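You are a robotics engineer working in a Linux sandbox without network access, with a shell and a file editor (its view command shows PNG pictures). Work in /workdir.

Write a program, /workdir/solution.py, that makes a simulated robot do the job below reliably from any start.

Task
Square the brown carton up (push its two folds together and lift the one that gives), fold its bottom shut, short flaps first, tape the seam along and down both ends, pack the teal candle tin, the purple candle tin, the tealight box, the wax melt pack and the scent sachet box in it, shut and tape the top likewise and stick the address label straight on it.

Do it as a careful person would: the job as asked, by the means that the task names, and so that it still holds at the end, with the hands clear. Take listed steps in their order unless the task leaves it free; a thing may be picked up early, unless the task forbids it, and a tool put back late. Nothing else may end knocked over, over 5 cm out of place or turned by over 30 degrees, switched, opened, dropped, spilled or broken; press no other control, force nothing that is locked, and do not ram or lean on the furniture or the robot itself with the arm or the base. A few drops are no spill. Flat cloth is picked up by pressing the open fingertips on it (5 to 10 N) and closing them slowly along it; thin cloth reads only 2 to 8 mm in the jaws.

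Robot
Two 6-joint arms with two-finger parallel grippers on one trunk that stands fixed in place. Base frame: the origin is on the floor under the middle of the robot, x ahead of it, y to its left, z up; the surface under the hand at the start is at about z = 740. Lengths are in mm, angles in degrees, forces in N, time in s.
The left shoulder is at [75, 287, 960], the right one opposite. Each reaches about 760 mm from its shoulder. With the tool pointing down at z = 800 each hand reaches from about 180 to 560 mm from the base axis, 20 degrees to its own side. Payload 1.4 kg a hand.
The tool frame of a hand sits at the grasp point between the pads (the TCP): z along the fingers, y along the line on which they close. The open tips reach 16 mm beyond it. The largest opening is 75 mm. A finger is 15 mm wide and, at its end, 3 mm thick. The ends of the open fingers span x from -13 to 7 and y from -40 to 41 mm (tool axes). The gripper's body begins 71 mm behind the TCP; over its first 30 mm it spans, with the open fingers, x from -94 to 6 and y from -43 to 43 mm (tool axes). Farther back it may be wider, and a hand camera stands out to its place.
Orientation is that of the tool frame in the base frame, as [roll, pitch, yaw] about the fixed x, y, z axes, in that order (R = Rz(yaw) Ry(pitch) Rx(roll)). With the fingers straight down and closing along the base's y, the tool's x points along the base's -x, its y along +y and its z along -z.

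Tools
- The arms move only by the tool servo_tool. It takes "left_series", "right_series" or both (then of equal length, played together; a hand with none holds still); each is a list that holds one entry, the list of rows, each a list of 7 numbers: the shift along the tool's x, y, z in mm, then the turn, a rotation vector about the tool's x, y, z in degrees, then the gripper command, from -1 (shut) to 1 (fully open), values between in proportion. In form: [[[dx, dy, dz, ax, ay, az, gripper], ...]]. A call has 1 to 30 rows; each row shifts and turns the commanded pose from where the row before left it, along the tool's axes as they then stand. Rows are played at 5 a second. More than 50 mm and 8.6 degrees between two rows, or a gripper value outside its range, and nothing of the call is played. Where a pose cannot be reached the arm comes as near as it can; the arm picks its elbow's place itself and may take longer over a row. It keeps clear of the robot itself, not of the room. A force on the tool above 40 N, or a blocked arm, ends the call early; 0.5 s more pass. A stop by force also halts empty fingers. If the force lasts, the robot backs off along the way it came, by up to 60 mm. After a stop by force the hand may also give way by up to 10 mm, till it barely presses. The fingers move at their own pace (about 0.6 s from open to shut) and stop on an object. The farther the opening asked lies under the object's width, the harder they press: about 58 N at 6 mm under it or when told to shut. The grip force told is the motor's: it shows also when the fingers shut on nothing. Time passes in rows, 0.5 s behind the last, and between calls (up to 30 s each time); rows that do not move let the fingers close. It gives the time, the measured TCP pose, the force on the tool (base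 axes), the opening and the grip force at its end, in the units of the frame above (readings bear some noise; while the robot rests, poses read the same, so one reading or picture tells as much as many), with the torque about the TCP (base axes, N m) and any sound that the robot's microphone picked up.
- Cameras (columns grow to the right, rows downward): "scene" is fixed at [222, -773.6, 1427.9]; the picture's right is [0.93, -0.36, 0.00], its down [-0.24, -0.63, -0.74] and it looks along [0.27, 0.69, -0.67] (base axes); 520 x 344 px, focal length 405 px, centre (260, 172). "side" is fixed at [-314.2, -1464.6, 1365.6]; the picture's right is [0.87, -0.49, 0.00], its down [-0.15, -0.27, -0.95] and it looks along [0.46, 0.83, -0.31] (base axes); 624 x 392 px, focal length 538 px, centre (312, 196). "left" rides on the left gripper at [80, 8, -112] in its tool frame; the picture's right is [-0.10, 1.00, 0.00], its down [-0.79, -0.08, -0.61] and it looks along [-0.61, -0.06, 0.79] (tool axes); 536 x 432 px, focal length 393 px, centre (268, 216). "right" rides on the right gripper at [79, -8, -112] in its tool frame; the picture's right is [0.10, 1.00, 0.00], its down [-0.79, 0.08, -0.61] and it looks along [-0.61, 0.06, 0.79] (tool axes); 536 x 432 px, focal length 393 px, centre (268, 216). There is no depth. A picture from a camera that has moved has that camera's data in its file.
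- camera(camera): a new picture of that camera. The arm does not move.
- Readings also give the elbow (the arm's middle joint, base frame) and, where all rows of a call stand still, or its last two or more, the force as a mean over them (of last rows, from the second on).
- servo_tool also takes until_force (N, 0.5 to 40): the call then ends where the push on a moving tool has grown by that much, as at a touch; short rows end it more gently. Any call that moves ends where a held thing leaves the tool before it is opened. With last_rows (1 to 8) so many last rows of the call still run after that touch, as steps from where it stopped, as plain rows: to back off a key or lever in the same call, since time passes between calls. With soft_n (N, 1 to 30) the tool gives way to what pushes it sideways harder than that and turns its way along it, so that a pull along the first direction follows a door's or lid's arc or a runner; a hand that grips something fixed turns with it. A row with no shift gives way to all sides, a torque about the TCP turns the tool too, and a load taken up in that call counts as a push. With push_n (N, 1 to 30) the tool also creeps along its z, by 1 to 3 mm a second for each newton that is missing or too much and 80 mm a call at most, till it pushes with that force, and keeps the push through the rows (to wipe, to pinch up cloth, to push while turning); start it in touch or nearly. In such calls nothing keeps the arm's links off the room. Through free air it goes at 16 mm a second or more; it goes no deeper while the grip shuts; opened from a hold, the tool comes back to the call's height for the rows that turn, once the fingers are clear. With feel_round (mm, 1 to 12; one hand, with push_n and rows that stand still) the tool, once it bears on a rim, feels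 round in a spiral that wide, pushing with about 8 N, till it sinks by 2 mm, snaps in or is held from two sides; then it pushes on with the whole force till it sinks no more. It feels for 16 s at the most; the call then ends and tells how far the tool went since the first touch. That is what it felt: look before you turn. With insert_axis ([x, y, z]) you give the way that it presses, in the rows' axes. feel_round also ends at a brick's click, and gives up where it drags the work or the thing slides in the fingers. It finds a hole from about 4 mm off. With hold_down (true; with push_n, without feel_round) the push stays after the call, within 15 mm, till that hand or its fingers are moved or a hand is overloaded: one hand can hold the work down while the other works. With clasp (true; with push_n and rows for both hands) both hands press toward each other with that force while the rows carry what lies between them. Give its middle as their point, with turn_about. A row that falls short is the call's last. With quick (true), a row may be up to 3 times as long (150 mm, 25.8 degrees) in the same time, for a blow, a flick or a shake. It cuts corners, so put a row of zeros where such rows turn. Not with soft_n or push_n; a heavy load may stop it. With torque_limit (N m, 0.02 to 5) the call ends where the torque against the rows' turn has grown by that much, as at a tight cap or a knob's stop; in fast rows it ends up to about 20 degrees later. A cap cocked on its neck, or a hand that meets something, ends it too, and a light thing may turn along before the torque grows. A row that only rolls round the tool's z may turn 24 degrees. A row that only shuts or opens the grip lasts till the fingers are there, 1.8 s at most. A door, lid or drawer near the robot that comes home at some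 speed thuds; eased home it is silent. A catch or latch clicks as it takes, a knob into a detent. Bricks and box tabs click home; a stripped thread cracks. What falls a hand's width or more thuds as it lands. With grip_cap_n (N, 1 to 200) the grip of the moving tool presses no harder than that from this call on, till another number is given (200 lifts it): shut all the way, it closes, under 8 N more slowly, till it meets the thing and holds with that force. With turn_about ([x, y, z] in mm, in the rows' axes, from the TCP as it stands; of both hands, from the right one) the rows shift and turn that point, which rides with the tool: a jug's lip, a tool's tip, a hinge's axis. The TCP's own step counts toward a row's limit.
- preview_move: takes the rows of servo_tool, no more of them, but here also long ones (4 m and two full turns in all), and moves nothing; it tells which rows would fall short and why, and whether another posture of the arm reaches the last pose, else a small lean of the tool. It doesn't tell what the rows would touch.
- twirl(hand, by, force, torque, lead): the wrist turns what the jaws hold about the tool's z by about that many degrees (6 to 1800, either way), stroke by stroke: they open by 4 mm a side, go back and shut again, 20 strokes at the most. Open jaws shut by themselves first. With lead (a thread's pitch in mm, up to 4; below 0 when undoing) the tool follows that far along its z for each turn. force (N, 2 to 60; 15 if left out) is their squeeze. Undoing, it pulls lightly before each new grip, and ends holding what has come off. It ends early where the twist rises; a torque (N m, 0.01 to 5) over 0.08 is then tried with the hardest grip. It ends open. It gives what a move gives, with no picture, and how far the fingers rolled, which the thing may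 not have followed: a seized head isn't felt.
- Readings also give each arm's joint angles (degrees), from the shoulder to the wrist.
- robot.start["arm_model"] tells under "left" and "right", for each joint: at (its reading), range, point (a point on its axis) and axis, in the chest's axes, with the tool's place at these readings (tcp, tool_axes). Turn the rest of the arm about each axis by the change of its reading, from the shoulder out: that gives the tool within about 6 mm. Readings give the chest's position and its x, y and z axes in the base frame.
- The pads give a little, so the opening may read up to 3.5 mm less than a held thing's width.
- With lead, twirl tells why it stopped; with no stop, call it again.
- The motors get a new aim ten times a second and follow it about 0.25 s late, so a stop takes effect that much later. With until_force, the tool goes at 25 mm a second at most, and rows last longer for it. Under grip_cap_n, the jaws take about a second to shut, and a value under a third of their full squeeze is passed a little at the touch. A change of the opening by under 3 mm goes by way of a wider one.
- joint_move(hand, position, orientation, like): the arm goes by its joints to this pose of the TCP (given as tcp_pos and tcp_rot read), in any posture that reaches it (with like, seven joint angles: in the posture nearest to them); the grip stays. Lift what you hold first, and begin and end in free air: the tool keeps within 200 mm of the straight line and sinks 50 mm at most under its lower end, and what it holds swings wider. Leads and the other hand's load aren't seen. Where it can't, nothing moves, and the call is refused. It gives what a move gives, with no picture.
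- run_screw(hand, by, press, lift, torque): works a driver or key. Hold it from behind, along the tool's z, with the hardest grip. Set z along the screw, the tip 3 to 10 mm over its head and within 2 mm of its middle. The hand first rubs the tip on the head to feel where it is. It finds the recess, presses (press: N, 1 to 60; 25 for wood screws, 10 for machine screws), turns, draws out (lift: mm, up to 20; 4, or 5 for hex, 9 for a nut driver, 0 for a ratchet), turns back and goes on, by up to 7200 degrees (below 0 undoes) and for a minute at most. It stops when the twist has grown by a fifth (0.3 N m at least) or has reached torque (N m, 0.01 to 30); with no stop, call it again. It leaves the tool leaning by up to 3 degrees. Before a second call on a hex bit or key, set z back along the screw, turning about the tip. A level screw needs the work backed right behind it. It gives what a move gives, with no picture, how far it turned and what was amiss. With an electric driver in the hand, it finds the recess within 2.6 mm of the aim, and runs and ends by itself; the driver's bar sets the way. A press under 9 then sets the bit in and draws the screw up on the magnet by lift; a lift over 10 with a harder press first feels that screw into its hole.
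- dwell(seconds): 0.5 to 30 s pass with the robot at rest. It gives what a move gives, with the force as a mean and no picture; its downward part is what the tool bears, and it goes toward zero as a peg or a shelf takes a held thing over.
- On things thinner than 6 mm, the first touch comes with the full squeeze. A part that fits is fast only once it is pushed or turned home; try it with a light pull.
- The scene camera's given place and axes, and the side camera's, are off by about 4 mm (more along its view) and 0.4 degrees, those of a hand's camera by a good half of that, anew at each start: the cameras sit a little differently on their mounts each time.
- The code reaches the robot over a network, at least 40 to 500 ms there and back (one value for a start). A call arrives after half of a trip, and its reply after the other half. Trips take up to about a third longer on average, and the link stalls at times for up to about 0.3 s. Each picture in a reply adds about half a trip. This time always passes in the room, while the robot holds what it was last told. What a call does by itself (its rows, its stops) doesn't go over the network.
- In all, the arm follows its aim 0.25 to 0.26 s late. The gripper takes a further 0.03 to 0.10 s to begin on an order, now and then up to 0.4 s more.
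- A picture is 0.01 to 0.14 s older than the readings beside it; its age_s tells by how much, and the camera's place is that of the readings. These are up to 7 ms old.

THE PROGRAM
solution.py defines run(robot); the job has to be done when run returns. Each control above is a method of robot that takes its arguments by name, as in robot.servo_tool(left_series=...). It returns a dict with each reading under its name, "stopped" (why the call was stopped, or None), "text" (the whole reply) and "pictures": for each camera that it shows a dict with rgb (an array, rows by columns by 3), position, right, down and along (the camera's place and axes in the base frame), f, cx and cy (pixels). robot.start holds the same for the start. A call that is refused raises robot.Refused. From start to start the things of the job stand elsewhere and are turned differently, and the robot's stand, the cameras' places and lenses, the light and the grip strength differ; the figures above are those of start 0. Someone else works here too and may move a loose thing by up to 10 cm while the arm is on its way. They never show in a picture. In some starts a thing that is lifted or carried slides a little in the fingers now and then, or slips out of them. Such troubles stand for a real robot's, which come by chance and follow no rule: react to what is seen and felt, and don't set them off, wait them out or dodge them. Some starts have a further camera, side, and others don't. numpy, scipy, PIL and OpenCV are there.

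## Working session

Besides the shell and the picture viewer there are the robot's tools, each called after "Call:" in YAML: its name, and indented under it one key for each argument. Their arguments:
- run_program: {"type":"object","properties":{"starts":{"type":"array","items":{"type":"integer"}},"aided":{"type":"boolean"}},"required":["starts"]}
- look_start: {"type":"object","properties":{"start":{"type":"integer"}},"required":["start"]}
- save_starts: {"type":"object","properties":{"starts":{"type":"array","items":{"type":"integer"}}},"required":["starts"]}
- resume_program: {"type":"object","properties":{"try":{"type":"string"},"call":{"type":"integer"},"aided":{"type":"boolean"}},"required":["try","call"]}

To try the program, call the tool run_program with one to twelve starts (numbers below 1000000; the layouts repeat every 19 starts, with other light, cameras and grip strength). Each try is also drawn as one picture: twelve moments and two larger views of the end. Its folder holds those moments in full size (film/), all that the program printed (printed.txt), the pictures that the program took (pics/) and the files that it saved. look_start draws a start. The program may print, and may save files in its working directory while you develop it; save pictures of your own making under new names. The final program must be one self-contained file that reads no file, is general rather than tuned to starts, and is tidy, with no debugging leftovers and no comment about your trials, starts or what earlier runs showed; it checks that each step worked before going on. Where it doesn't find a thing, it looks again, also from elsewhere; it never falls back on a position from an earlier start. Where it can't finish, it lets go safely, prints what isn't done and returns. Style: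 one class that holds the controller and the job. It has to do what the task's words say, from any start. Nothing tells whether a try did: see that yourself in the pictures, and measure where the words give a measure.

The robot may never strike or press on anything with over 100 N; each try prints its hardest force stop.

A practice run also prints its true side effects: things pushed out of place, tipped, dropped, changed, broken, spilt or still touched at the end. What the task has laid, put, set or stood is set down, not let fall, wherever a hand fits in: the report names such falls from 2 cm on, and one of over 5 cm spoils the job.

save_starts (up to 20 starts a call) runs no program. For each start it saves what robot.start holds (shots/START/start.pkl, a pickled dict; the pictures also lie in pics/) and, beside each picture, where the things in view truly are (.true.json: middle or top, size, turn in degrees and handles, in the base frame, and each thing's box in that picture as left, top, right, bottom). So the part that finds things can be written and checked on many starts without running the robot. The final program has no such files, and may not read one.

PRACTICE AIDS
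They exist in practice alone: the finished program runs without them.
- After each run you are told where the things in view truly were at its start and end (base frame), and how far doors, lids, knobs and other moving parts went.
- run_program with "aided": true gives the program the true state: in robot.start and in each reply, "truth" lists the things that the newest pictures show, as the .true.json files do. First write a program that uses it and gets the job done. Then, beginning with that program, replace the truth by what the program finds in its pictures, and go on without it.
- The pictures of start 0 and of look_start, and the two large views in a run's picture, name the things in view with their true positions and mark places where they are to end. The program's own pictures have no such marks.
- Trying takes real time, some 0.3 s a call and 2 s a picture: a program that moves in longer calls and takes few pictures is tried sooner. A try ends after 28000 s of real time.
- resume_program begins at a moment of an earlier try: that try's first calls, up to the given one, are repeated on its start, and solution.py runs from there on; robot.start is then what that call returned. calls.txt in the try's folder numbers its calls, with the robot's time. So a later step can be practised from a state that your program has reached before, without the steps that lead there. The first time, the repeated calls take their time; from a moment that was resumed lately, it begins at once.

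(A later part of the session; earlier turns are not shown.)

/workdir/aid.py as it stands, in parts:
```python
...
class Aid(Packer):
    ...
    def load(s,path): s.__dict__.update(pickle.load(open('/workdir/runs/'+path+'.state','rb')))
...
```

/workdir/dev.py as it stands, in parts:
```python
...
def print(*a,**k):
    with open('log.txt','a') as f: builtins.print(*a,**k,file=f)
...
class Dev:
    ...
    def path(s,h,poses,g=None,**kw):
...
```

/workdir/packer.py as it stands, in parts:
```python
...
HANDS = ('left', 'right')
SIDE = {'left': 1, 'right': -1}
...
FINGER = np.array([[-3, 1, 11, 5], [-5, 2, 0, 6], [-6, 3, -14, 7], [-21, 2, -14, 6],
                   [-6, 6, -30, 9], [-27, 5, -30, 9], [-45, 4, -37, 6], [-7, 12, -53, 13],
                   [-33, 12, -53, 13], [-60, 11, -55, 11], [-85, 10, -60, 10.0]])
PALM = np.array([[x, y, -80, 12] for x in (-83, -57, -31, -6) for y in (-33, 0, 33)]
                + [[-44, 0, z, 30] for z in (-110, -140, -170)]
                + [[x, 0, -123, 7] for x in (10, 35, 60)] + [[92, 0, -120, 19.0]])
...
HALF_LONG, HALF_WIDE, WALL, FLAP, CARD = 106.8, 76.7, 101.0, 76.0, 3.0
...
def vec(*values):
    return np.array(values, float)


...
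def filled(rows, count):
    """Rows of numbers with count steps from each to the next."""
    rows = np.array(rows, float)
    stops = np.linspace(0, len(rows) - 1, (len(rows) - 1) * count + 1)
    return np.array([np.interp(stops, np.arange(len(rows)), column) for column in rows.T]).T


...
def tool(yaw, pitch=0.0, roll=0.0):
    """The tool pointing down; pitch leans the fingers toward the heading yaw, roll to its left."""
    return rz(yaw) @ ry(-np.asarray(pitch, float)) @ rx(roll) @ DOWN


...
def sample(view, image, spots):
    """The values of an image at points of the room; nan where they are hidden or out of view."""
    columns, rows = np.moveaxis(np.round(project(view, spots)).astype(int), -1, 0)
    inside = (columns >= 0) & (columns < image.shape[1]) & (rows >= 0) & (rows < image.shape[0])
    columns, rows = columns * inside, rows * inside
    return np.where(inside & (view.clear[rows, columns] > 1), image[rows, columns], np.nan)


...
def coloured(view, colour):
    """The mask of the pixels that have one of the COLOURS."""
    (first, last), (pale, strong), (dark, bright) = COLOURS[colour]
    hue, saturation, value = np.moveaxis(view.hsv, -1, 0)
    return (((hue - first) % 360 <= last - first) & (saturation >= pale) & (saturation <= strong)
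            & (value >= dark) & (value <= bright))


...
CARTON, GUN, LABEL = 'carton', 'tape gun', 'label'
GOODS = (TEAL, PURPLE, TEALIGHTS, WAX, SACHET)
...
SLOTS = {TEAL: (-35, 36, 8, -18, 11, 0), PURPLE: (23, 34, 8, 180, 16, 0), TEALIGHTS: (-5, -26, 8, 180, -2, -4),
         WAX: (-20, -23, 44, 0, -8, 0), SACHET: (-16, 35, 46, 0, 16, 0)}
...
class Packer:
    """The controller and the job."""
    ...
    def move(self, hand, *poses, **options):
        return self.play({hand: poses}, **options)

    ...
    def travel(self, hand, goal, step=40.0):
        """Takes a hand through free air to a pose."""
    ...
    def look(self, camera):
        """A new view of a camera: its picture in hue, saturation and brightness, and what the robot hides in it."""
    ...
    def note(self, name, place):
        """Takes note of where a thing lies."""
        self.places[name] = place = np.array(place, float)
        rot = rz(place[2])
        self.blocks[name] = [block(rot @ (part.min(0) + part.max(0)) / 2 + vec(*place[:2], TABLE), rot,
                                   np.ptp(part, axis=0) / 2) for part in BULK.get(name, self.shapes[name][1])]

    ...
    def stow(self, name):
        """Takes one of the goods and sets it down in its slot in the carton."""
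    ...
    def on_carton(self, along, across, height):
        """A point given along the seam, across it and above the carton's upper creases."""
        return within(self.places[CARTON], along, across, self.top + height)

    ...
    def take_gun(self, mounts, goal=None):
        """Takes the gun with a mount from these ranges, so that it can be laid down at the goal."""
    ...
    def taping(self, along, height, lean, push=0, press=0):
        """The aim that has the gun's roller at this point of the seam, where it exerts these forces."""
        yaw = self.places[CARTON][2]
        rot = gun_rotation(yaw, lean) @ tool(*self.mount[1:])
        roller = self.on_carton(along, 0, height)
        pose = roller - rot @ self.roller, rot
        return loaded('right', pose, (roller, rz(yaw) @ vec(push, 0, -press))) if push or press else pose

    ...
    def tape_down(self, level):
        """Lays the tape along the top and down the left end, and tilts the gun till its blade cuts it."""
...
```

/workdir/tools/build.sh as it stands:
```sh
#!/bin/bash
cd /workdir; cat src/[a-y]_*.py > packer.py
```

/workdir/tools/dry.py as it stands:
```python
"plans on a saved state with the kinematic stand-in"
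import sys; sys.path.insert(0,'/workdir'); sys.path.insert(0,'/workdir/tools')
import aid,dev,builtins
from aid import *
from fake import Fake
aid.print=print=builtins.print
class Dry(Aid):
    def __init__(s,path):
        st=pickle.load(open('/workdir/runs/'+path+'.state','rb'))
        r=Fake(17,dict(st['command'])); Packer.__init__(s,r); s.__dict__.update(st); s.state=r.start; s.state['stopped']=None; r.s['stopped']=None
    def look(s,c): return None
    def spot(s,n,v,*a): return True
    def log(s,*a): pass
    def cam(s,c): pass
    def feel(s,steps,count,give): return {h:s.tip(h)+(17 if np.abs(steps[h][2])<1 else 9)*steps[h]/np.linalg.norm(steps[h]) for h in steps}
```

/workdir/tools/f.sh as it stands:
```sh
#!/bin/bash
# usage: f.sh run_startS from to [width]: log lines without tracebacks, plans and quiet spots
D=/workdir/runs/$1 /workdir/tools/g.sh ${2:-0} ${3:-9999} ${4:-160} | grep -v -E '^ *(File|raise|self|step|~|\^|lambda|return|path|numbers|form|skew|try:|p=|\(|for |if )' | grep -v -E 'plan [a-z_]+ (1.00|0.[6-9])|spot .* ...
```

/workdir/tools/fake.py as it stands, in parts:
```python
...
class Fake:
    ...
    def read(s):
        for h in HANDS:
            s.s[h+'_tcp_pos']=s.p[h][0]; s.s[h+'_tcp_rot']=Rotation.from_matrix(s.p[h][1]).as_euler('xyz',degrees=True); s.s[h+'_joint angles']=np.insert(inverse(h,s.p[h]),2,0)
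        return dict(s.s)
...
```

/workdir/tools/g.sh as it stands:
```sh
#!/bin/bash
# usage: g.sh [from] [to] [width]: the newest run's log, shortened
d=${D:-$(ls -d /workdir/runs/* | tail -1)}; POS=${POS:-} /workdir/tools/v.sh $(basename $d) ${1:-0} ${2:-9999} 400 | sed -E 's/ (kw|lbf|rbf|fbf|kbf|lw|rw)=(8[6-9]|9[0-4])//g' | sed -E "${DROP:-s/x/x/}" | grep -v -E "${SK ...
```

```bash
cd /workdir; cat > tools/shot.py <<'E'
"views rebuilt from a run's pictures"
import sys; sys.path.insert(0,'/workdir'); sys.path.insert(0,'/workdir/tools')
import json,glob,os,pickle,types
from PIL import Image
from packer import *
def pic_of(run,call):
    "the picture taken by this call"
    L=[l.split() for l in open(f'/workdir/runs/{run}/calls.txt')]; n=sum(1 for l in L if l[0].isdigit() and int(l[0])<=call and l[3]=='camera')
    P=sorted(f for f in glob.glob(f'/workdir/runs/{run}/pics/*.png') if not os.path.basename(f).startswith('000'))
    P.sort(key=lambda f:int(os.path.basename(f).split('_')[0])); return P[n-1]
class Shot(Packer):
    def __init__(s,path):
        s.__dict__.update(pickle.load(open('/workdir/runs/'+path+'.state','rb'))); s.run=path.split('/')[0]; s.state=dict(s.state); s.quiet=False
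    def log(s,*a):
        if not s.quiet: print(*a)
    def view(s,call,width=None):
        f=pic_of(s.run,call); c=f.split('_')[-1][:-4]; pic=json.load(open(f[:-4]+'.json')); pic['rgb']=np.array(Image.open(f).convert('RGB'))
        if c in HANDS:
            k=SIDE[c]; M=np.array([[-0.1*k,0.995,0],[-0.79,-0.079*k,-0.608],[-0.605,-0.061*k,0.794]]).T; M=Rotation.from_matrix(M).as_matrix()
            R=np.array([pic[x] for x in('right','down','along')]).T@M.T; s.state[c+'_tcp_pos']=pic['position']-R@vec(79.5,8*k,-112); s.state[c+'_tcp_rot']=Rotation.from_matrix(R).as_euler('xyz',degrees=True)
            if width is not None: s.state[c+'_grip_width']=width
        s.robot=types.SimpleNamespace(camera=lambda camera:{'pictures':{c:pic}}); v=Packer.look(s,c); v.rgb=pic['rgb']; return v
E
cat > view/t2.py <<'E'
import sys; sys.path.insert(0,'/workdir/tools')
from shot import *
import re
def rim(p,view):
    across=np.arange(-115,116)
    brown=sample(view,coloured(view,'brown'),p.on_carton(np.arange(-96,97,6)[:,None],across,FLAP))
    steps=np.nan_to_num(brown[:,:-6]-brown[:,6:]).sum(0); steps=np.convolve(steps,np.ones(5)/5,'same')
    mid=across[3:-3]; near,far=mid[steps.argmin()],mid[steps.argmax()]
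    return near,far,steps.min().round(1),steps.max().round(1)
for d in sorted(glob.glob('runs/10[23]_*')):
    run=os.path.basename(d); log=open(d+'/log.txt').read().split('\n'); prev=None
    for i,l in enumerate(log):
        w=l.split()
        if len(w)>2 and w[1]=='spot' and w[2]=='carton': prev,cur=cur if 'cur' in dir() else None,l
        if len(w)>2 and w[1]=='low':
            call=int(cur.split()[0]); st=[f for f in glob.glob(d+'/stow@*.state') if int(f.split('@')[1][:-6])<call]; st=max(st,key=lambda f:int(f.split('@')[1][:-6]))
            p=Shot(st[5:-6]); before=vec(*re.findall(r'\(([^)]*)\)',prev)[0].split()); p.note(CARTON,before)
            name=[x for x in log[:i] if ' took ' in x][-1].split()[2]; wd={'teal':52,'purple':52,'tealight':42,'wax':46,'scent':40}[name]
            v=p.view(call,wd); n,f,a,b=rim(p,v); full=[k for k in GOODS if k.startswith(name)][0]
            T=re.findall(r' ([ctws])\(([^)]*)\)y',l); T=[vec(*t[1].split()) for t in T if t[0]==('c' if wd==52 else name[0])]; T=max(T,key=lambda t:t[2]) if T else vec(0,0,0)
            print(run[2:],name[:5],f'near {n} far {f} span {f-n} mid {(n+f)/2:5.1f} q {a} {b} | true off',(T[:2]-vec(SLOTS[full][0],SLOTS[full][1]+SLOTS[full][5])),T[2]) if run.startswith('103') else 0
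E
tools/build.sh; python3 view/t2.py
```

```text
Traceback (most recent call last):
  File "/workdir/view/t2.py", line 17, in <module>
    p=Shot(st[5:-6]); before=vec(*re.findall(r'\(([^)]*)\)',prev)[0].split()); p.note(CARTON,before)
                                  ~~~~~~~~~~~~~~~~~~~~~~~~~~~~~~~^^^
IndexError: list index out of range
```

```bash
cd /workdir; sed -i "s/if len(w)>2 and w\[1\]=='spot' and w\[2\]=='carton': prev,cur=cur if 'cur' in dir() else None,l/if len(w)>2 and w[1]=='spot' and w[2]=='carton': prev,cur=(cur if 'FAILED' not in cur else prev) if 'cur' in dir() else None,l/; s/runs\/10\[23\]_/runs\/103_/" view/t2.py; python3 view/t2.py
```

```text
3_start1 teal near -64 far 88 span 152 mid  12.0 q -15.2 19.2 | true off [  3. -32.] 155.0
3_start1 purpl near -71 far 82 span 153 mid   5.5 q -17.4 15.8 | true off [ -3. -16.] 66.0
3_start1 teali near -72 far 83 span 155 mid   5.5 q -14.6 17.6 | true off [ 9. -2.] 61.0
3_start1 wax near -68 far 89 span 157 mid  10.5 q -21.4 16.8 | true off [-1. -4.] 84.0
3_start1 scent near -69 far 89 span 158 mid  10.0 q -22.6 16.2 | true off [  6. -12.] 87.0
3_start10 teal near -71 far 81 span 152 mid   5.0 q -14.2 14.6 | true off [14. -1.] 59.0
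3_start10 purpl near -77 far 76 span 153 mid  -0.5 q -14.4 13.6 | true off [12. -1.] 56.0
3_start10 teali near -77 far 76 span 153 mid  -0.5 q -13.2 14.6 | true off [14.  5.] 58.0
3_start10 wax near -71 far 83 span 154 mid   6.0 q -19.6 14.2 | true off [14.  6.] 88.0
3_start10 scent near -72 far 82 span 154 mid   5.0 q -20.2 14.6 | true off [11.  2.] 87.0
3_start13 teal near -79 far 74 span 153 mid  -2.5 q -13.0 10.8 | true off [3. 4.] 60.0
3_start13 purpl near -79 far 74 span 153 mid  -2.5 q -13.8 12.2 | true off [ 6. -2.] 62.0
3_start13 teali near -78 far 74 span 152 mid  -2.0 q -12.4 13.8 | true off [13.  8.] 55.0
3_start13 wax near -81 far 74 span 155 mid  -3.5 q -16.0 11.8 | true off [17. 13.] 89.0
3_start13 scent near -82 far 74 span 156 mid  -4.0 q -16.4 13.4 | true off [18.  4.] 96.0
3_start17 teal near -70 far 85 span 155 mid   7.5 q -14.4 18.2 | true off [  3. -13.] 156.0
3_start17 purpl near -51 far 86 span 137 mid  17.5 q -12.8 14.6 | true off [  2. -18.] 63.0
3_start17 teali near -51 far 85 span 136 mid  17.0 q -15.0 16.2 | true off [8. 3.] 64.0
3_start17 wax near -54 far 85 span 139 mid  15.5 q -16.4 15.8 | true off [-3.  5.] 88.0
3_start17 scent near -55 far 84 span 139 mid  14.5 q -17.0 16.8 | true off [ -7. -13.] 89.0
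3_start3 teal near -71 far 82 span 153 mid   5.5 q -15.2 18.8 | true off [ 5. -6.] 58.0
3_start3 purpl near -74 far 80 span 154 mid   3.0 q -21.4 15.4 | true off [ 0. -7.] 65.0
3_start3 teali near -73 far 81 span 154 mid   4.0 q -20.2 14.8 | true off [0. 2.] 59.0
3_start3 wax near -72 far 83 span 155 mid   5.5 q -22.2 15.6 | true off [4. 3.] 91.0
3_start3 scent near -73 far 83 span 156 mid   5.0 q -24.0 17.2 | true off [ 4. -7.] 94.0
3_start7 teal near -74 far 80 span 154 mid   3.0 q -12.6 12.8 | true off [2. 0.] 57.0
3_start7 purpl near -77 far 77 span 154 mid   0.0 q -17.6 14.4 | true off [-5. -4.] 64.0
3_start7 teali near -78 far 75 span 153 mid  -1.5 q -12.8 14.2 | true off [-5.  5.] 57.0
```

```bash
cd /workdir; python3 - <<'E'
s=open('view/t2.py').read()
s=s.replace("across=np.arange(-115,116)","across=np.arange(-140,141)").replace("p.on_carton(np.arange(-96,97,6)[:,None],across,FLAP)","p.on_carton(across,np.arange(-66,67,4)[:,None],FLAP-4)")
s=s.replace("f'near {n} far {f} span {f-n} mid {(n+f)/2:5.1f} q","f'left {n+107} right {f-107} q")
open('view/t3.py','w').write(s)
E
python3 view/t3.py | cut -c1-90
cat > view/t4.py <<'E'
import sys; sys.path.insert(0,'/workdir/tools')
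from shot import *
import re
np.set_printoptions(linewidth=200)
across, depths = np.arange(-57, 58, 3), np.arange(12, 37, 4)[:, None]
def con(v,spots,f):
    s=np.ma.masked_invalid(sample(v,f(v),spots)); return s[..., abs(across) < 16].mean(-1) - s[..., abs(across) > 35].mean(-1)
sat=lambda v:v.hsv[...,1]; hue=lambda v:-v.hsv[...,0]
for d in sorted(glob.glob('runs/10[23]_*')):
    run=os.path.basename(d); log=open(d+'/log.txt').read().split('\n')
    for i,l in enumerate(log):
        w=l.split()
        if len(w)>2 and w[1:3]==['tape','contrast'] and l.count('[')==3:
            call=int(w[0]); st=[f for f in glob.glob(d+'/tape_down@*.state') if int(f.split('@')[1][:-6])<call]
            if not st: continue
            p=Shot(max(st,key=lambda f:int(f.split('@')[1][:-6]))[5:-6]); p.held={h:None for h in HANDS}
            p.note(CARTON,vec(*re.findall(r'\(([^)]*)\)',[x for x in log[:i] if 'spot carton (' in x][-1])[0].split()))
            r=p.view(call,52); lv=p.view(call-4,0)
            f=lambda x:str(np.int32(np.round(x.filled(99))))
            R=p.on_carton(HALF_LONG,across,-depths); L=p.on_carton(-HALF_LONG,across,-depths); T=p.on_carton(np.arange(-90, 91, 45)[:, None], across, CARD)
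            print(run[2:],r.name[0],lv.name[0],'R',f(100*con(r,R,sat))[1:-1],'h',f(10*con(r,R,hue))[1:-1],'| Lh',f(10*con(lv,L,hue))[1:-1],'| Th',f(10*con(lv,T,hue))[1:-1])
E
python3 view/t4.py
```

```text
3_start1 teal left 4 right -163 q -8.8 7.8 | true off [  3. -32.] 155.0
3_start1 purpl left 5 right -160 q -20.0 8.2 | true off [ -3. -16.] 66.0
3_start1 teali left 136 right -128 q -7.6 2.0 | true off [ 9. -2.] 61.0
3_start1 wax left 181 right -169 q -7.2 16.2 | true off [-1. -4.] 84.0
3_start1 scent left 98 right -178 q -5.2 12.8 | true off [  6. -12.] 87.0
3_start10 teal left 142 right -10 q -8.8 10.4 | true off [14. -1.] 59.0
3_start10 purpl left -7 right -151 q -10.2 8.6 | true off [12. -1.] 56.0
3_start10 teali left 132 right -74 q -9.2 2.8 | true off [14.  5.] 58.0
3_start10 wax left 187 right -9 q -10.0 18.2 | true off [14.  6.] 88.0
3_start10 scent left 97 right -10 q -6.0 17.4 | true off [11.  2.] 87.0
3_start13 teal left 137 right -9 q -8.8 10.6 | true off [3. 4.] 60.0
3_start13 purpl left -3 right -155 q -13.2 8.4 | true off [ 6. -2.] 62.0
3_start13 teali left 136 right -211 q -8.0 3.8 | true off [13.  8.] 55.0
3_start13 wax left 96 right -8 q -6.0 10.4 | true off [17. 13.] 89.0
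3_start13 scent left 102 right -8 q -7.2 15.0 | true off [18.  4.] 96.0
3_start17 teal left 136 right -167 q -8.8 7.6 | true off [  3. -13.] 156.0
3_start17 purpl left -1 right -159 q -13.6 9.2 | true off [  2. -18.] 63.0
3_start17 teali left 139 right -132 q -7.2 1.8 | true off [8. 3.] 64.0
3_start17 wax left 175 right -178 q -9.8 17.4 | true off [-3.  5.] 88.0
3_start17 scent left 76 right -162 q -2.4 10.2 | true off [ -7. -13.] 89.0
3_start3 teal left 142 right -163 q -8.6 8.2 | true off [ 5. -6.] 58.0
3_start3 purpl left 3 right -159 q -21.6 9.2 | true off [ 0. -7.] 65.0
3_start3 teali left 129 right -75 q -7.8 2.2 | true off [0. 2.] 59.0
3_start3 wax left 188 right -5 q -7.2 16.4 | true off [4. 3.] 91.0
3_start3 scent left 94 right -4 q -8.0 17.6 | true off [ 4. -7.] 94.0
3_start7 teal left 142 right -161 q -8.6 7.8 | true off [2. 0.] 57.0
3_start7 purpl left 8 right -156 q -11.2 8.4 | true off [-5. -4.] 64.0
3_start7 teali left 131 right -75 q -8.8 2.2 | true off [-5.  5.] 57.0
2_start0 r l R 12 11 11 10 10 11 11 h 42 39 41 44 43 41 39 | Lh 4 4 5 3 4 7 8 | Th 22 22 27 30 33
2_start0 r l R 19 19 19 19 19 19 20 h 27 29 31 32 25 25 28 | Lh 17 19 17 20 20 17 18 | Th 25 29 99 99 99
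2_start12 r l R 14 14 14 13 12 12 12 h 27 25 26 30 32 33 30 | Lh  5  2  4  4  2  8 11 | Th 24 21 24 32 38
2_start12 r l R 20 22 21 22 21 21 22 h 31 30 30 30 31 31 26 | Lh 14 13 15 14 16 17 17 | Th 26 41 99 99 99
2_start14 r l R 7 6 5 5 5 6 5 h 53 52 51 51 54 49 51 | Lh  7 12  9 10 14 10  9 | Th 19 26 26 99 99
2_start15 r l R 12 13 11 11 10 10 10 h 43 43 44 47 46 46 49 | Lh 10  7  5  4  6  3  4 | Th 26 29 26 33 99
2_start4 r l R 13 13 12 12 12 12 12 h 45 43 45 45 43 40 44 | Lh 1 1 3 3 3 6 6 | Th 21 21 27 30 99
2_start4 r l R 20 19 20 20 19 19 20 h 37 37 38 36 39 39 38 | Lh 23 20 20 18 22 19 21 | Th 26 46 50 99 99
2_start5 r l R 5 5 4 4 4 4 4 h 58 64 63 59 61 61 58 | Lh  4  3 -2 -1  1  1  0 | Th 24 26 29 31 66
2_start8 r l R 10 10 10 10 10  9 10 h 44 44 46 46 44 45 44 | Lh -1  8  4  4  5  7  6 | Th 20 26 29 33 36
2_start8 r l R 18 17 17 17 18 18 19 h 34 36 37 34 38 37 32 | Lh 17 18 16 21 17 17 20 | Th 32 34 99 99 99
3_start1 r l R 10 10 10 11 10 10 11 h 43 41 39 40 44 44 44 | Lh 10 11 12 12 11 15 14 | Th 25 28 33 99 99
3_start1 r l R 17 16 16 16 17 16 16 h 36 30 31 29 32 34 32 | Lh 19 15 18 17 18 18 22 | Th 27 32 99 99 99
3_start10 r l R 16 14 14 14 14 14 14 h 40 43 38 41 38 40 43 | Lh 5 4 7 8 5 4 4 | Th 20 22 28 28 23
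3_start10 r l R 20 19 19 19 19 20 20 h 38 38 38 36 36 39 36 | Lh 15 15 15 12 15 14 18 | Th 31 33 99 99 99
3_start11 r l R 5 7 6 6 5 5 5 h 38 46 45 49 49 55 52 | Lh 12  8 10 10 10  9 12 | Th 17 18 25 99 99
3_start11 r l R 0 0 1 0 0 1 1 h 41 40 45 46 43 44 44 | Lh  9 10  9 11  7 11  9 | Th 16 20 25 26 31
3_start13 r l R 13 13 13 12 13 12 13 h 44 44 43 44 43 46 44 | Lh 3 3 4 4 4 6 8 | Th 22 27 29 43 99
3_start13 r l R 19 18 19 19 19 18 19 h 34 33 29 31 32 33 33 | Lh 15 12 15 17 16 17 23 | Th 27 36 99 99 99
3_start17 r l R 17 16 17 16 16 16 16 h 40 41 41 39 37 38 39 | Lh 16 17 16 17 17 15 15 | Th 18 99 99 99 99
3_start18 r l R 5 4 3 3 3 2 3 h 52 54 54 58 54 55 56 | Lh  1  2  4  4  6 -1  1 | Th 20 27 27 29 35
3_start18 r l R 5 4 4 3 3 3 4 h 57 56 57 55 56 58 55 | Lh  7  3  3 -1 -1  0  2 | Th 22 20 32 26 31
3_start3 r l R 10  9  8  8  7  7  7 h 45 44 48 51 47 47 49 | Lh 16 13 13 14 11 17 13 | Th 30 35 99 99 99
3_start7 r l R 16 15 15 15 15 15 15 h 45 45 45 41 41 43 37 | Lh 3 5 7 3 8 8 5 | Th 18 29 99 99 99
```

```bash
cd /workdir; ls runs/103_start16 | grep -E 'take_gun|hold_fl'; grep -E '^(27[0-7]) ' runs/103_start16/log.txt | cut -c1-160; grep layout runs/103_start16/log.txt | cut -c1-150; cat > view/t5.py <<'E'
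import sys; sys.path.insert(0,'/workdir/tools')
from dry import *
p=Dry('103_start16/take_gun@268'); p.note(GUN,(416,-609,34))
p.take_gun.__func__
old=p.width; p.width=lambda h:22 if h=='right' else old(h)
p.descend=lambda h,pose,k:p.move(h,pose)
Packer.take_gun(p,[(-43, -42, -41), (179, 180, 181), (-16, -15, -14)])
p.roller = (ROLLER - GUN_GRIP) @ tool(*p.mount[1:])
def mv(hand,*poses,**k):
    for i,pose in enumerate(poses[:22]):
        B=pose[0]+p.held['right'][:,:3]@pose[1].T; G=pose[1]@tool(*p.mount[1:]).T
        print(i+1,pose[0].round(),'low',(B[:,2]-p.held['right'][:,3]-740).min().round(),'centre',(pose[0]+pose[1]@p.weight['right']).round(),'x',G[:,0].round(2),'z',G[:,2].round(2))
    print(len(poses))
p.move=mv; p.travel('right',p.taping(150,25,0))
E
python3 view/t5.py; sed -n '/def slide/,/def between/p' src/e_square.py
```

```text
hold_flaps@261.state
take_gun@242.state
take_gun@268.state
270 spot tape gun (416 -609 34) moved (-14 -14 -1) 0.97 0.64 err (14 3 1)
274 gun 22.0 L(419 -60 922)(-1 -0 18) R(395 -646 754)(-0 0 2) C(387 -146 866)y-54t90 fbf=90 kbf=90 kw=93 lbf=98 lw=87 rbf=91
276 trouble Traceback (most recent call last):
277 trouble Traceback (most recent call last):
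32 layout 356.0 [ 435. -215.  -88.] [ 446.  -114.   -53.2] [ 437.5 -197.5  -63.9] [ 485.8 -302.8  -97.9] [709.3   1.1 -22.5] [ 624.3 -665.   -12.1] C(
268 plan handling 1.00 [-42. 180. -15.] 0.1s
1 [ 397. -665.  811.] low 34.0 centre [ 436. -622.  810.] x [ 0.8  0.6 -0. ] z [-0.1  0.1  1. ]
2 [ 403. -683.  826.] low 40.0 centre [ 441. -639.  822.] x [ 0.8  0.6 -0. ] z [-0.1  0.2  1. ]
3 [ 407. -701.  842.] low 48.0 centre [ 444. -656.  835.] x [ 0.8  0.6 -0. ] z [-0.2  0.3  0.9]
4 [ 411. -717.  860.] low 57.0 centre [ 447. -673.  851.] x [ 0.8  0.7 -0.1] z [-0.3  0.4  0.9]
5 [ 414. -733.  880.] low 68.0 centre [ 449. -689.  867.] x [ 0.7  0.7 -0.1] z [-0.3  0.5  0.8]
6 [ 427. -726.  893.] low 76.0 centre [ 459. -679.  878.] x [ 0.7  0.7 -0.1] z [-0.4  0.5  0.8]
7 [ 445. -707.  904.] low 82.0 centre [ 471. -659.  887.] x [ 0.6  0.8 -0.2] z [-0.4  0.5  0.8]
8 [ 461. -688.  915.] low 88.0 centre [ 483. -638.  895.] x [ 0.5  0.8 -0.2] z [-0.5  0.5  0.7]
9 [ 477. -669.  926.] low 94.0 centre [ 494. -618.  903.] x [ 0.5  0.9 -0.3] z [-0.5  0.5  0.7]
10 [ 491. -649.  937.] low 100.0 centre [ 503. -598.  911.] x [ 0.4  0.9 -0.3] z [-0.6  0.5  0.7]
11 [ 504. -628.  947.] low 106.0 centre [ 511. -578.  919.] x [ 0.3  0.9 -0.3] z [-0.7  0.4  0.6]
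12 [ 516. -607.  958.] low 112.0 centre [ 519. -558.  927.] x [ 0.2  0.9 -0.4] z [-0.7  0.4  0.6]
13 [ 527. -585.  968.] low 117.0 centre [ 526. -538.  934.] x [ 0.1  0.9 -0.5] z [-0.8  0.4  0.5]
14 [ 537. -564.  979.] low 123.0 centre [ 532. -519.  941.] x [ 0.   0.9 -0.5] z [-0.8  0.3  0.5]
15 [ 546. -542.  989.] low 130.0 centre [ 537. -500.  949.] x [-0.   0.8 -0.6] z [-0.8  0.3  0.5]
16 [ 553. -519.  999.] low 136.0 centre [ 542. -481.  956.] x [-0.1  0.8 -0.6] z [-0.9  0.2  0.4]
17 [ 560. -497. 1009.] low 143.0 centre [ 547. -463.  964.] x [-0.1  0.7 -0.7] z [-0.9  0.2  0.4]
18 [ 565. -475. 1019.] low 144.0 centre [ 551. -445.  971.] x [-0.2  0.7 -0.7] z [-0.9  0.1  0.3]
19 [ 570. -452. 1029.] low 145.0 centre [ 555. -426.  979.] x [-0.2  0.6 -0.8] z [-0.9  0.   0.3]
20 [ 573. -429. 1039.] low 145.0 centre [ 558. -408.  987.] x [-0.2  0.5 -0.8] z [-1.  -0.   0.3]
21 [ 575. -407. 1049.] low 147.0 centre [ 561. -390.  995.] x [-0.2  0.5 -0.8] z [-1.  -0.1  0.2]
22 [ 577. -384. 1059.] low 149.0 centre [ 564. -372. 1004.] x [-0.2  0.4 -0.9] z [-1.  -0.2  0.2]
28
    def slide(self, name, make, ranges, width, press):
        """Presses fingertips on a thing and draws it along. The paths begin and end over it."""
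        paths = spelled(make, self.approach(name, make, ranges, lambda: self.obstacles('table', name), lambda: [], width))
        levels = self.feel_level({hand: path[1] for hand, path in paths.items()})
        self.follow({hand: [shifted(pose, levels[hand] * UP) for pose in path[2:-1]] for hand, path in paths.items()},
                    8, press)
        self.log('dragged', len(paths))
        self.play({hand: [shifted(self.pose(hand), 3 * UP), shifted(self.pose(hand), 15 * UP), path[-1]]
                   for hand, path in paths.items()}, step=15)

    def draw_in(self, hand, name):
        """Draws a thing that lies too far out to be taken toward a hand's shoulder, as far as there is room."""
        def top():
            part = placed(self.shapes[name][1], self.places[name])[0]
            return vec(*part.mean(0)[:2], part[:, 2].max())

        toward = heading(top() - vec(60, 300 * SIDE[hand], 0))
        ways = -80 * rz(toward + vec(0, 15, -15, 30, -30, 45, -45, 60, -60))[..., 0]
        passed = (top() * (1, 1, 0) + (TABLE + 15) * UP) + ways[:, None] * vec(0.4, 0.7, 1)[:, None]
        room = clearance(passed, self.radius(name), self.obstacles('table', name))
        way = ways[np.minimum(room, 10).argmax()]

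        def make(yaw, pitch):
            tips = top() + np.outer(vec(0, 0, 0, 0.3, 0.65, 1, 1), way) + np.outer(vec(60, 0, 0, 0, 0, 0, 60), UP)
            return {hand: at_tip(tips, tool(yaw + np.zeros(7), pitch))}

        self.slide(name, make, [(toward - 30, toward, toward + 30), (10, 35, 80)], 16, 8)
        self.note(name, self.places[name] + vec(*way[:2], 0))
        if not self.spot(name, [self.look(hand)]):
            self.seek(name)

    def between(self, goal, shares):
```

```bash
cd /workdir; F() { tools/f.sh $1 $2 $3 $4 | grep -v -E 'Traceback|During|^ *[a-z(]+[a-z_]*[=.(]|^ C\(|^[0-9]+ roll ' | sed -E 's/ (kw|lbf|rbf|lw|rw)=[0-9]+//g'; }; F 103_start6 214 262 130 | head -22; echo; F 103_start18 216 900 120 | grep -v -E 'spot (tape gun|carton) \(.*moved \(-?[0-9] -?[0-9] ' | head -36
```

```text
214 let go C(341 -204 866)y-50t90 fbf=49 kbf=53
##### shut call 214 t 417.5 wall ser:15/59/20s cam:1/0/1s dwe:1/40/7s cpu 0s
221 landed [ 3.6 -2.9 -15.4] C(341 -204 866)y-50t90 fbf=49 kbf=53
233 landed [ 9.4 -7.5 -9.9] C(341 -204 866)y-50t90 fbf=49
246 landed [ 9.9 -5.5 -9.5] C(341 -204 866)y-50t90 fbf=49
258 landed [10.2 -7.5 -9.1] C(341 -204 866)y-50t90 fbf=49

216 let go C(354 -206 866)y-51t90 fbf=49 kbf=53
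##### shut call 216 t 379.9 wall ser:14/61/16s cam:1/0/0s dwe:1/40/6s cpu 0s
219 spot tape gun (441 -587 27) moved (10 38 6) 1.00 0.42 err (-9 -1 -0)
226 landed [ 7.2 -1.1 -8.8] C(354 -206 866)y-51t90
232 spot tape gun (442 -599 27) moved (3 -10 1) 0.75 0.71 err (-8 -13 0)
234 spot tape gun (440 -589 27) moved (-2 10 -1) 1.00 0.47 err (-10 -3 -0)
238 landed [ 5.2 -0.9 -11. ] C(354 -206 866)y-51t90
251 landed [ 5. -1. -8.6] C(354 -206 866)y-51t90
257 spot tape gun (443 -601 27) moved (3 -12 0) 0.74 0.67 err (-8 -16 -0)
259 spot tape gun (440 -588 26) moved (-3 12 -0) 1.00 0.48 err (-11 -3 -1)
263 landed [ 2.8 -0.1 -9.4] C(354 -206 866)y-51t90
269 spot tape gun (444 -598 27) moved (4 -10 1) 0.76 0.69 err (-8 -13 -0)
271 spot tape gun (442 -588 26) moved (-2 10 -1) 1.00 0.50 err (-10 -3 -1)
275 landed [ 2.6 1.6 -9.8] C(354 -206 866)y-51t90
281 spot tape gun (444 -598 27) moved (2 -10 1) 0.75 0.71 err (-9 -13 0)
283 spot tape gun (442 -587 26) moved (-2 10 -1) 1.00 0.48 err (-11 -2 -1)
288 landed [ 6.1 -0.4 -8.3] C(354 -206 866)y-51t90
294 spot tape gun (445 -599 27) moved (2 -11 0) 0.71 0.67 err (-8 -15 -0)
296 spot tape gun (443 -587 26) moved (-1 12 -0) 1.00 0.47 err (-10 -3 -1)
301 landed [ 5.8 -1.1 -8.6] C(354 -206 866)y-51t90
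307 spot tape gun (446 -597 27) moved (3 -10 1) 0.76 0.72 err (-8 -13 0)
309 spot tape gun (444 -586 26) moved (-2 11 -1) 1.00 0.47 err (-10 -2 -1)
313 landed [ 5.5 0.4 -8.6] C(354 -206 866)y-51t90
319 spot tape gun (447 -596 27) moved (2 -10 1) 0.77 0.73 err (-8 -12 0)
321 spot tape gun (445 -586 26) moved (-2 10 -1) 1.00 0.48 err (-10 -2 -1)
325 landed [ -0.1 -1.3 -18.2] C(354 -206 866)y-51t90
331 spot tape gun (446 -597 27) moved (1 -11 1) 0.75 0.73 err (-9 -13 -0)
333 spot tape gun (445 -586 26) moved (-1 11 -1) 1.00 0.50 err (-10 -2 -1)
339 gun 21.7 C(354 -206 866)y-51t90
357 met (-1.1 2.5) C(357 -209 866)y-50t90
358 peak C(346 -203 875)y-52t93 fbf=49
359 shoved 3.9 C(342 -200 873)y-54t92 fbf=49
360 released C(341 -202 866)y-53t90 fbf=49 kbf=52
371 seam 0.5 -0.9 0.098 0.006 C(341 -202 866)y-53t90
371 down C(341 -202 866)y-53t90
379 gun 21.5 C(341 -202 866)y-53t90
```

```bash
cd /workdir; cat > view/t6.py <<'E'
import sys; sys.path.insert(0,'/workdir')
from packer import *
f=FINGER+vec(0,26,0,0); B=np.vstack([f,f*vec(1,-1,1,1),PALM])
for yaw,P in ((0,(5,12,20,30,45)),(180,(-15,))):
  for along in (-42,-50,-58,-66):
    o=[]
    for p in P:
        c=vec(along,-17,29)+B[:,:3]@tool(yaw,p).T; d=np.stack([np.hypot(c[:,0]-35,c[:,1]-8)-56,c[:,2]-54]); o.append(round((np.linalg.norm(np.maximum(d,0),axis=0)+np.minimum(d.max(0),0)-B[:,3]).min()))
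    print(yaw,along,o)
E
python3 view/t6.py; grep -h -E 'plan handling|landed| gun [0-9]' runs/103_start6/log.txt | cut -c1-70 | sed -n 2,4p
cat > tools/e.sh <<'E'
#!/bin/bash
# usage: e.sh run_startS from to [width]: events only
/workdir/tools/f.sh $1 $2 $3 400 | grep -v -E 'Traceback|During|^ *[a-z(]+[a-z_]*[=.(]|^ C\(|^[0-9]+ roll |^ *try:|^ *lambda| (down|peak|released|roller|met|let go|landed) ' | grep -v -E 'spot [a-z ]+ \(.*moved \(-?[0-9] -?[0-9] -?[0-3]\) (0.[7-9]|1)' | sed -E 's/ (kw|lbf|rbf|lw|rw)=(8[4-9]|9[0-9]|178)//g; s/ [fk]bf=90//g; s/the force on the tool passed its limit at/force/; s/\(the readings are.*//; s/ wall ser.*//' | cut -c1-${4:-130}
E
chmod +x tools/e.sh; tools/e.sh 103_start18 380 900 | head -30
```

```text
0 -42 [-5, -3, 0, 4, 6]
0 -50 [0, 4, 8, 12, 14]
0 -58 [6, 11, 16, 20, 22]
0 -66 [10, 16, 24, 28, 30]
180 -42 [16]
180 -50 [24]
180 -58 [32]
180 -66 [40]
214 plan handling 1.00 [-42.   0.   5.] 0.1s
221 landed [  3.6  -2.9 -15.4] R(429 -522 768)(-4 -1 29) C(341 -204 86
227 plan handling 1.00 [-42.   0.   5.] 0.1s
 sound 426 snap
437 spot tape gun (407 -605 36) moved (10 -5 1) 0.78 0.73 err (-8 -11 -0)
438 spot carton (426 -170 -45) moved (27 -9 9) 0.85 1.00 err ?
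438 plan shove 0.34 [40. -4. 1. 31. -3. 35.] 2.5s
 why left slack 27@0 q[ 51. 8. 122. 10. 95. 91.]; solid 71 teal candle tin ball -50 moment 10; touched 18 0 ball -39 moment 2; gap
 why right slack 4@0 q[-10. 57. 39. 84. 46. -42.]; solid 98 poster ball -9 moment 1; touched 3 0 ball -17 moment 3; gap 177@2
448 shoved 3.7 C(343 -196 873)y-55t91
459 seam -15.0 4.6 0.025 0.003 C(342 -197 866)y-55t90
466 gun 21.7 C(342 -197 866)y-55t90
 sound 502 snap
522 taped C(369 -216 866)y-44t90 G(271 -18 993)t89
536 spot carton (418 -165 -46) moved (30 1 5) 0.97 1.00 err ?
542 tape contrast [28 28 27 27 27 27 27 27 27 27 28 27 28] [4 3 3 2 2 2 2] [0 0 0 0 0 0 0] C(369 -216 866)y-44t90
554 shoved 4.2 C(347 -198 874)y-55t93
565 seam -19.0 4.0 0.025 0.004 C(344 -199 866)y-55t90
571 gun 21.8 C(344 -199 866)y-55t90
 sound 604 snap
629 taped C(376 -220 866)y-42t90 G(269 -23 990)t91
639 spot carton (423 -167 -44) moved (36 3 7) 1.00 1.00 err ?
645 tape contrast [28 28 28 27 27 27 27 27 28 28 27 28 28] [4 4 3 3 3 3 3] [0 0 0 0 0 0 0] C(376 -220 866)y-42t90
647 plan shove 0.42 [39. 5. 3. 32. -4. 35.] 3.2s
657 shoved 4.7 C(347 -198 877)y-54t94
669 seam -20.0 0.3 0.026 0.003 C(343 -202 866)y-53t90
671 spot tape gun (426 -589 36) moved (23 11 -0) 1.00 0.44 err (-12 -6 -1)
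678 gun 21.8 C(343 -202 866)y-53t90
 sound 725 snap
750 spot tape gun (429 -599 38) moved (2 -12 1) 0.77 0.72 err (-9 -14 1)
752 spot tape gun (426 -587 37) moved (-2 12 -1) 1.00 0.49 err (-12 -2 -0)
763 spot tape gun (430 -598 38) moved (4 -11 1) 0.75 0.69 err (-8 -13 1)
765 spot tape gun (428 -586 37) moved (-2 12 -1) 1.00 0.52 err (-10 -1 -0)
```

```bash
cd /workdir; sed -n '/def between/,$p' src/e_square.py
```

```text
    def between(self, goal, shares):
        """The x, y and yaw of places on the carton's way to a goal."""
        return self.places[CARTON][:, None] + np.outer(goal - self.places[CARTON], shares)

    def drag(self, goal):
        """Presses fingertips on the flat carton and draws it to a place. Near there, both hands turn it."""
        way = goal - self.places[CARTON]
        shares, heights = vec(0, 0, 0, 0.15, 0.4, 0.7, 1, 1, 1), vec(70, *[9] * 7, 70)
        if abs(way[2]) > 3 and np.linalg.norm(way[:2]) < 70:
            ranges = {'left': [(-160, -120, -90), (-45, 0, 45), (-110, -55, -20), (5, 30, 60)],
                      'right': [(60, 110, 160), (-45, 0, 45), (-50, 0, 90), (-10, 10, 50)]}
        else:
            ranges = {'right': [(-110, 0, 110), (-70, 0, 70), (-90, 0, 90), (-10, 10, 40)]}

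        def make(*numbers):
            places = self.between(goal, shares)
            return {hand: at_tip(within(places, *numbers[4 * k:4 * k + 2], heights),
                                 tool(places[2] - goal[2] + numbers[4 * k + 2], numbers[4 * k + 3]))
                    for k, hand in enumerate(ranges)}

        self.slide(CARTON, make, sum(ranges.values(), []), OPEN if len(ranges) == 1 else 0, 12 / len(ranges))
        self.note(CARTON, goal)

    def shove(self, goal, clasps):
        """Clasps the squared carton at its ends and takes it to a place.

        clasps has eight stations of the fingertips on the way: across the carton and over the table.
        """
        across, heights = np.array(clasps, float)[[0, 0, *range(8), 7, 7]].T + [vec(*[0] * 12), vec(70, *[0] * 10, 60)]
        shares = vec(0, 0, 0, 0.2, 0.4, 0.6, 0.75, 0.9, 1, 1, 1, 1)
        out = HALF_LONG + vec(40, 20, *[3] * 8, 30, 45)

        def make(*stances):
            places = self.between(goal, shares)
            return {hand: at_tip(within(places, -SIDE[hand] * out, across, heights),
                                 rz(places[2] + 90) @ rx(-SIDE[hand] * stances[3 * k])
                                 @ tool(*stances[3 * k + 1:3 * k + 3])) for k, hand in enumerate(HANDS)}

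        def touched():
            places, top = self.between(goal, shares), self.shapes[CARTON][1][0][:, 2].max() + np.ptp(heights[1:-1])
            return [block(within(places, 0, 0, 0), rz(places[2]), (HALF_LONG, 150, top)), *self.blocks['table']]

        paths = spelled(make, self.approach(CARTON, make, [(30, 38, 65), (-30, 0, 30), (-20, 0, 35)] * 2,
                                            lambda: self.obstacles('table', CARTON), touched, 0))
        along = rz(self.between(goal, shares)[2])[..., 0]
        self.play({hand: paths[hand][1:2] for hand in HANDS}, step=15)
        met = self.feel({hand: 5 * SIDE[hand] * along[0] for hand in HANDS}, 8, 3.5)
        if not met:
            self.play({hand: paths[hand][1::-1] for hand in HANDS}, step=15)
            return
        offsets = {hand: (met[hand] - tip_of(paths[hand][2])) @ along[0] for hand in HANDS}
        self.log('met', __import__('dev').f1(offsets.values()))
        spare = (offsets['right'] - offsets['left']) / 2
        aims = {}
        for hand in HANDS:
            shifts = offsets[hand] * (1 - shares) - SIDE[hand] * spare * shares
            paths[hand] = [shifted(pose, shift * way) for pose, shift, way in zip(paths[hand], shifts, along)]
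            aims[hand] = [pushing(hand, pose, SIDE[hand] * 5.0 * way + 0.4 * UP)
                          for pose, way in zip(paths[hand], along)]
        if (self.play({hand: aims[hand][2:7] for hand in HANDS}, step=12, rest=4)
                or self.log('peak') or self.play({hand: aims[hand][7:10] for hand in HANDS}, step=12)):
            self.play({hand: [shifted(self.pose(hand), -SIDE[hand] * 35 * along[0] + height * UP) for height in (0, 60)]
                       for hand in HANDS}, step=15)
            return
        self.log('shoved', round(self.span() - 2 * HALF_LONG, 1))
        self.play({hand: paths[hand][9:] for hand in HANDS}, step=15)
        self.log('released')
        self.note(CARTON, goal)

    def span(self):
        return np.linalg.norm(self.tip('left') - self.tip('right'))

    def squeeze(self, left, right, force, down=6.0):
        """Pushes the fingertips toward each other from these poses, the left ones also down on the table."""
        line = tip_of(right) - tip_of(left)
        line *= force / np.linalg.norm(line)
        return self.play({'left': [pushing('left', left, line - down * UP)],
                          'right': [pushing('right', right, -line)]}, step=12)

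    def opening(self, place=None, ends=(0, 0)):
        """The maker of the paths that square the carton, and its ranges. ends tells how far its folds are off."""
        rolls = {'left': np.interp(OPENING, (45, 100, 112), (-38, -45, -58)),
                 'right': np.interp(OPENING, (15, 50, 80, 100, 112), (33, 5, 0, -15, -35))}
        rolls['left'][12:] = -30
        rolls['right'][12:] = -35
        beyond = np.interp(OPENING, (15, 50, 80, 100, 105), (0, 7, 7, 14, 20))
        beyond[12:] = 15
        left = np.array([[-196, 70], [-196, 2]] + [[-186, 3]] * 10 + [[-300, 90]] * 7)
        right = np.stack([29 + 150 * cos(OPENING), 7 + 150 * sin(OPENING)], -1)
        right[:2] = (198, 70), (198, 2)

        def make(*stances):
            flat = self.places[CARTON] if place is None else place
            paths = {}
            for k, (hand, tips) in enumerate((('left', left), ('right', right))):
                rot = rz(flat[2] + 90) @ rx(rolls[hand]) @ tool(*stances[2 * k:2 * k + 2])
                tips = within(flat, tips[:, 0] + ends[k], 0, tips[:, 1])
                paths[hand] = at_tip(tips + (hand == 'right') * beyond[:, None] * rot[..., 2], rot)
            return paths

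        return make, [(-12, 0, 12), (-5, 0, 30)] * 2

    def prise(self, stop, fold, hardest, paths):
        """Squeezes the flat carton between these poses, lifts its right fold and leads that up along the paths.

        Tells whether the carton opened, or None if a fingertip slid off its fold.
        """
        along = rz(self.places[CARTON][2])[:, 0]

        def radius():
            return np.linalg.norm(self.tip('right') - self.tip('left') - 2 * HALF_LONG * along)

        self.move('left', pushing('left', stop, -3 * UP))
        self.settle('right', shifted(fold, 7 * along))
        self.move('right', shifted(fold, -2 * along))
        self.squeeze(stop, fold, 4)
        seated = radius()
        lifted = shifted(fold, 25 * UP)
        rows = [(stop, fold, 7), *((stop, lifted, force) for force in (*range(7, hardest + 1, 3), 12)),
                *zip(paths['left'][2:5], paths['right'][2:5], (13, 11.5, 9))]
        for row in rows:
            self.squeeze(*row)
            if radius() < seated - 24:
                return None
        self.log('prised', round(radius() - seated), round(self.span() - seated - 2 * HALF_LONG))
        if self.span() < seated + 2 * HALF_LONG - 17:
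            return True
        self.squeeze(stop, lifted, 6)
        self.squeeze(stop, fold, 3)
        self.play({'left': [shifted(stop, -3 * along)], 'right': [shifted(fold, 7 * along)]}, step=12)
        return False

    def square(self):
        """Pushes the flat carton's folds together, lifts the right one and leads it over till the walls stay square.

        The fingertips meet the folds with their edges, which lets the folds turn. The right fold gives most easily
        when it is met just under its top. Returns whether the carton opened.
        """
        make, ranges = self.opening()
        numbers = self.approach(CARTON, make, ranges, lambda: self.obstacles('table', CARTON),
                                lambda: self.blocks['table'], 0)
        paths = spelled(make, numbers)
        place = self.places[CARTON]
        along = rz(place[2])[:, 0]
        levels = self.feel_level({hand: paths[hand][1] for hand in HANDS})
        self.log('levels', __import__('dev').f1(levels.values()))
        stop, fold = (shifted(paths[hand][1], levels[hand] * UP) for hand in HANDS)
        self.move('left', pushing('left', stop, -3 * UP))
        self.move('right', shifted(fold, 9 * UP), shifted(fold, 3.5 * UP))
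        met = self.feel({'right': -5 * along}, 12, 5)
        opened = None
        if met:
            ends = (self.tip('left') - within(place, -184, 0, 0)) @ along, (met['right'] - within(place, 184, 0, 0)) @ along
            fold = shifted(fold, (met['right'] - tip_of(fold)) @ along * along)
            paths = spelled(self.opening(place, ends)[0], numbers)
            for height, hardest in ((self.seat, 22), (self.seat + 1.3, 25), (self.seat - 1.3, 31)):
                opened = self.prise(stop, shifted(fold, height * UP), hardest, paths)
                self.log('opened', opened, height)
                if opened is not False:
                    break
        if not opened:
            self.seat += -1 if opened is None else 0.7
            self.play({hand: [shifted(self.pose(hand), (10 * -SIDE[hand]) * along + height * UP) for height in (5, 70)]
                       for hand in HANDS}, step=15)
            return False
        for k in range(5, 10):
            self.squeeze(paths['left'][k], paths['right'][k], np.interp(OPENING[k], (45, 70), (9, 5)), 3)
        for k in (10, 11):
            self.play({'left': [paths['left'][k]], 'right': [pushing('right', paths['right'][k], -2 * along - 2.5 * UP)]},
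                      step=12)
        pos, rot = paths['left'][11]
        self.play({'left': [(pos - 52 * along + 15 * UP, rot), paths['left'][12]],
                   'right': [pushing('right', paths['right'][k], -along - 4 * UP) for k in (11, 12)]}, step=20)
        self.move('right', *[pushing('right', pose, -3 * UP) for pose in paths['right'][13:16]], step=10)
        self.log('over')
        self.wait(2)
        self.move('right', *paths['right'][16:], step=12)
        self.shift('right', 40 * UP + 30 * along)
        self.log('squared')
        self.places[CARTON] = vec(*within(place, ends[0] - 60, 0, 0)[:2], place[2])
        self.reshape(TUBE)
        return True
```

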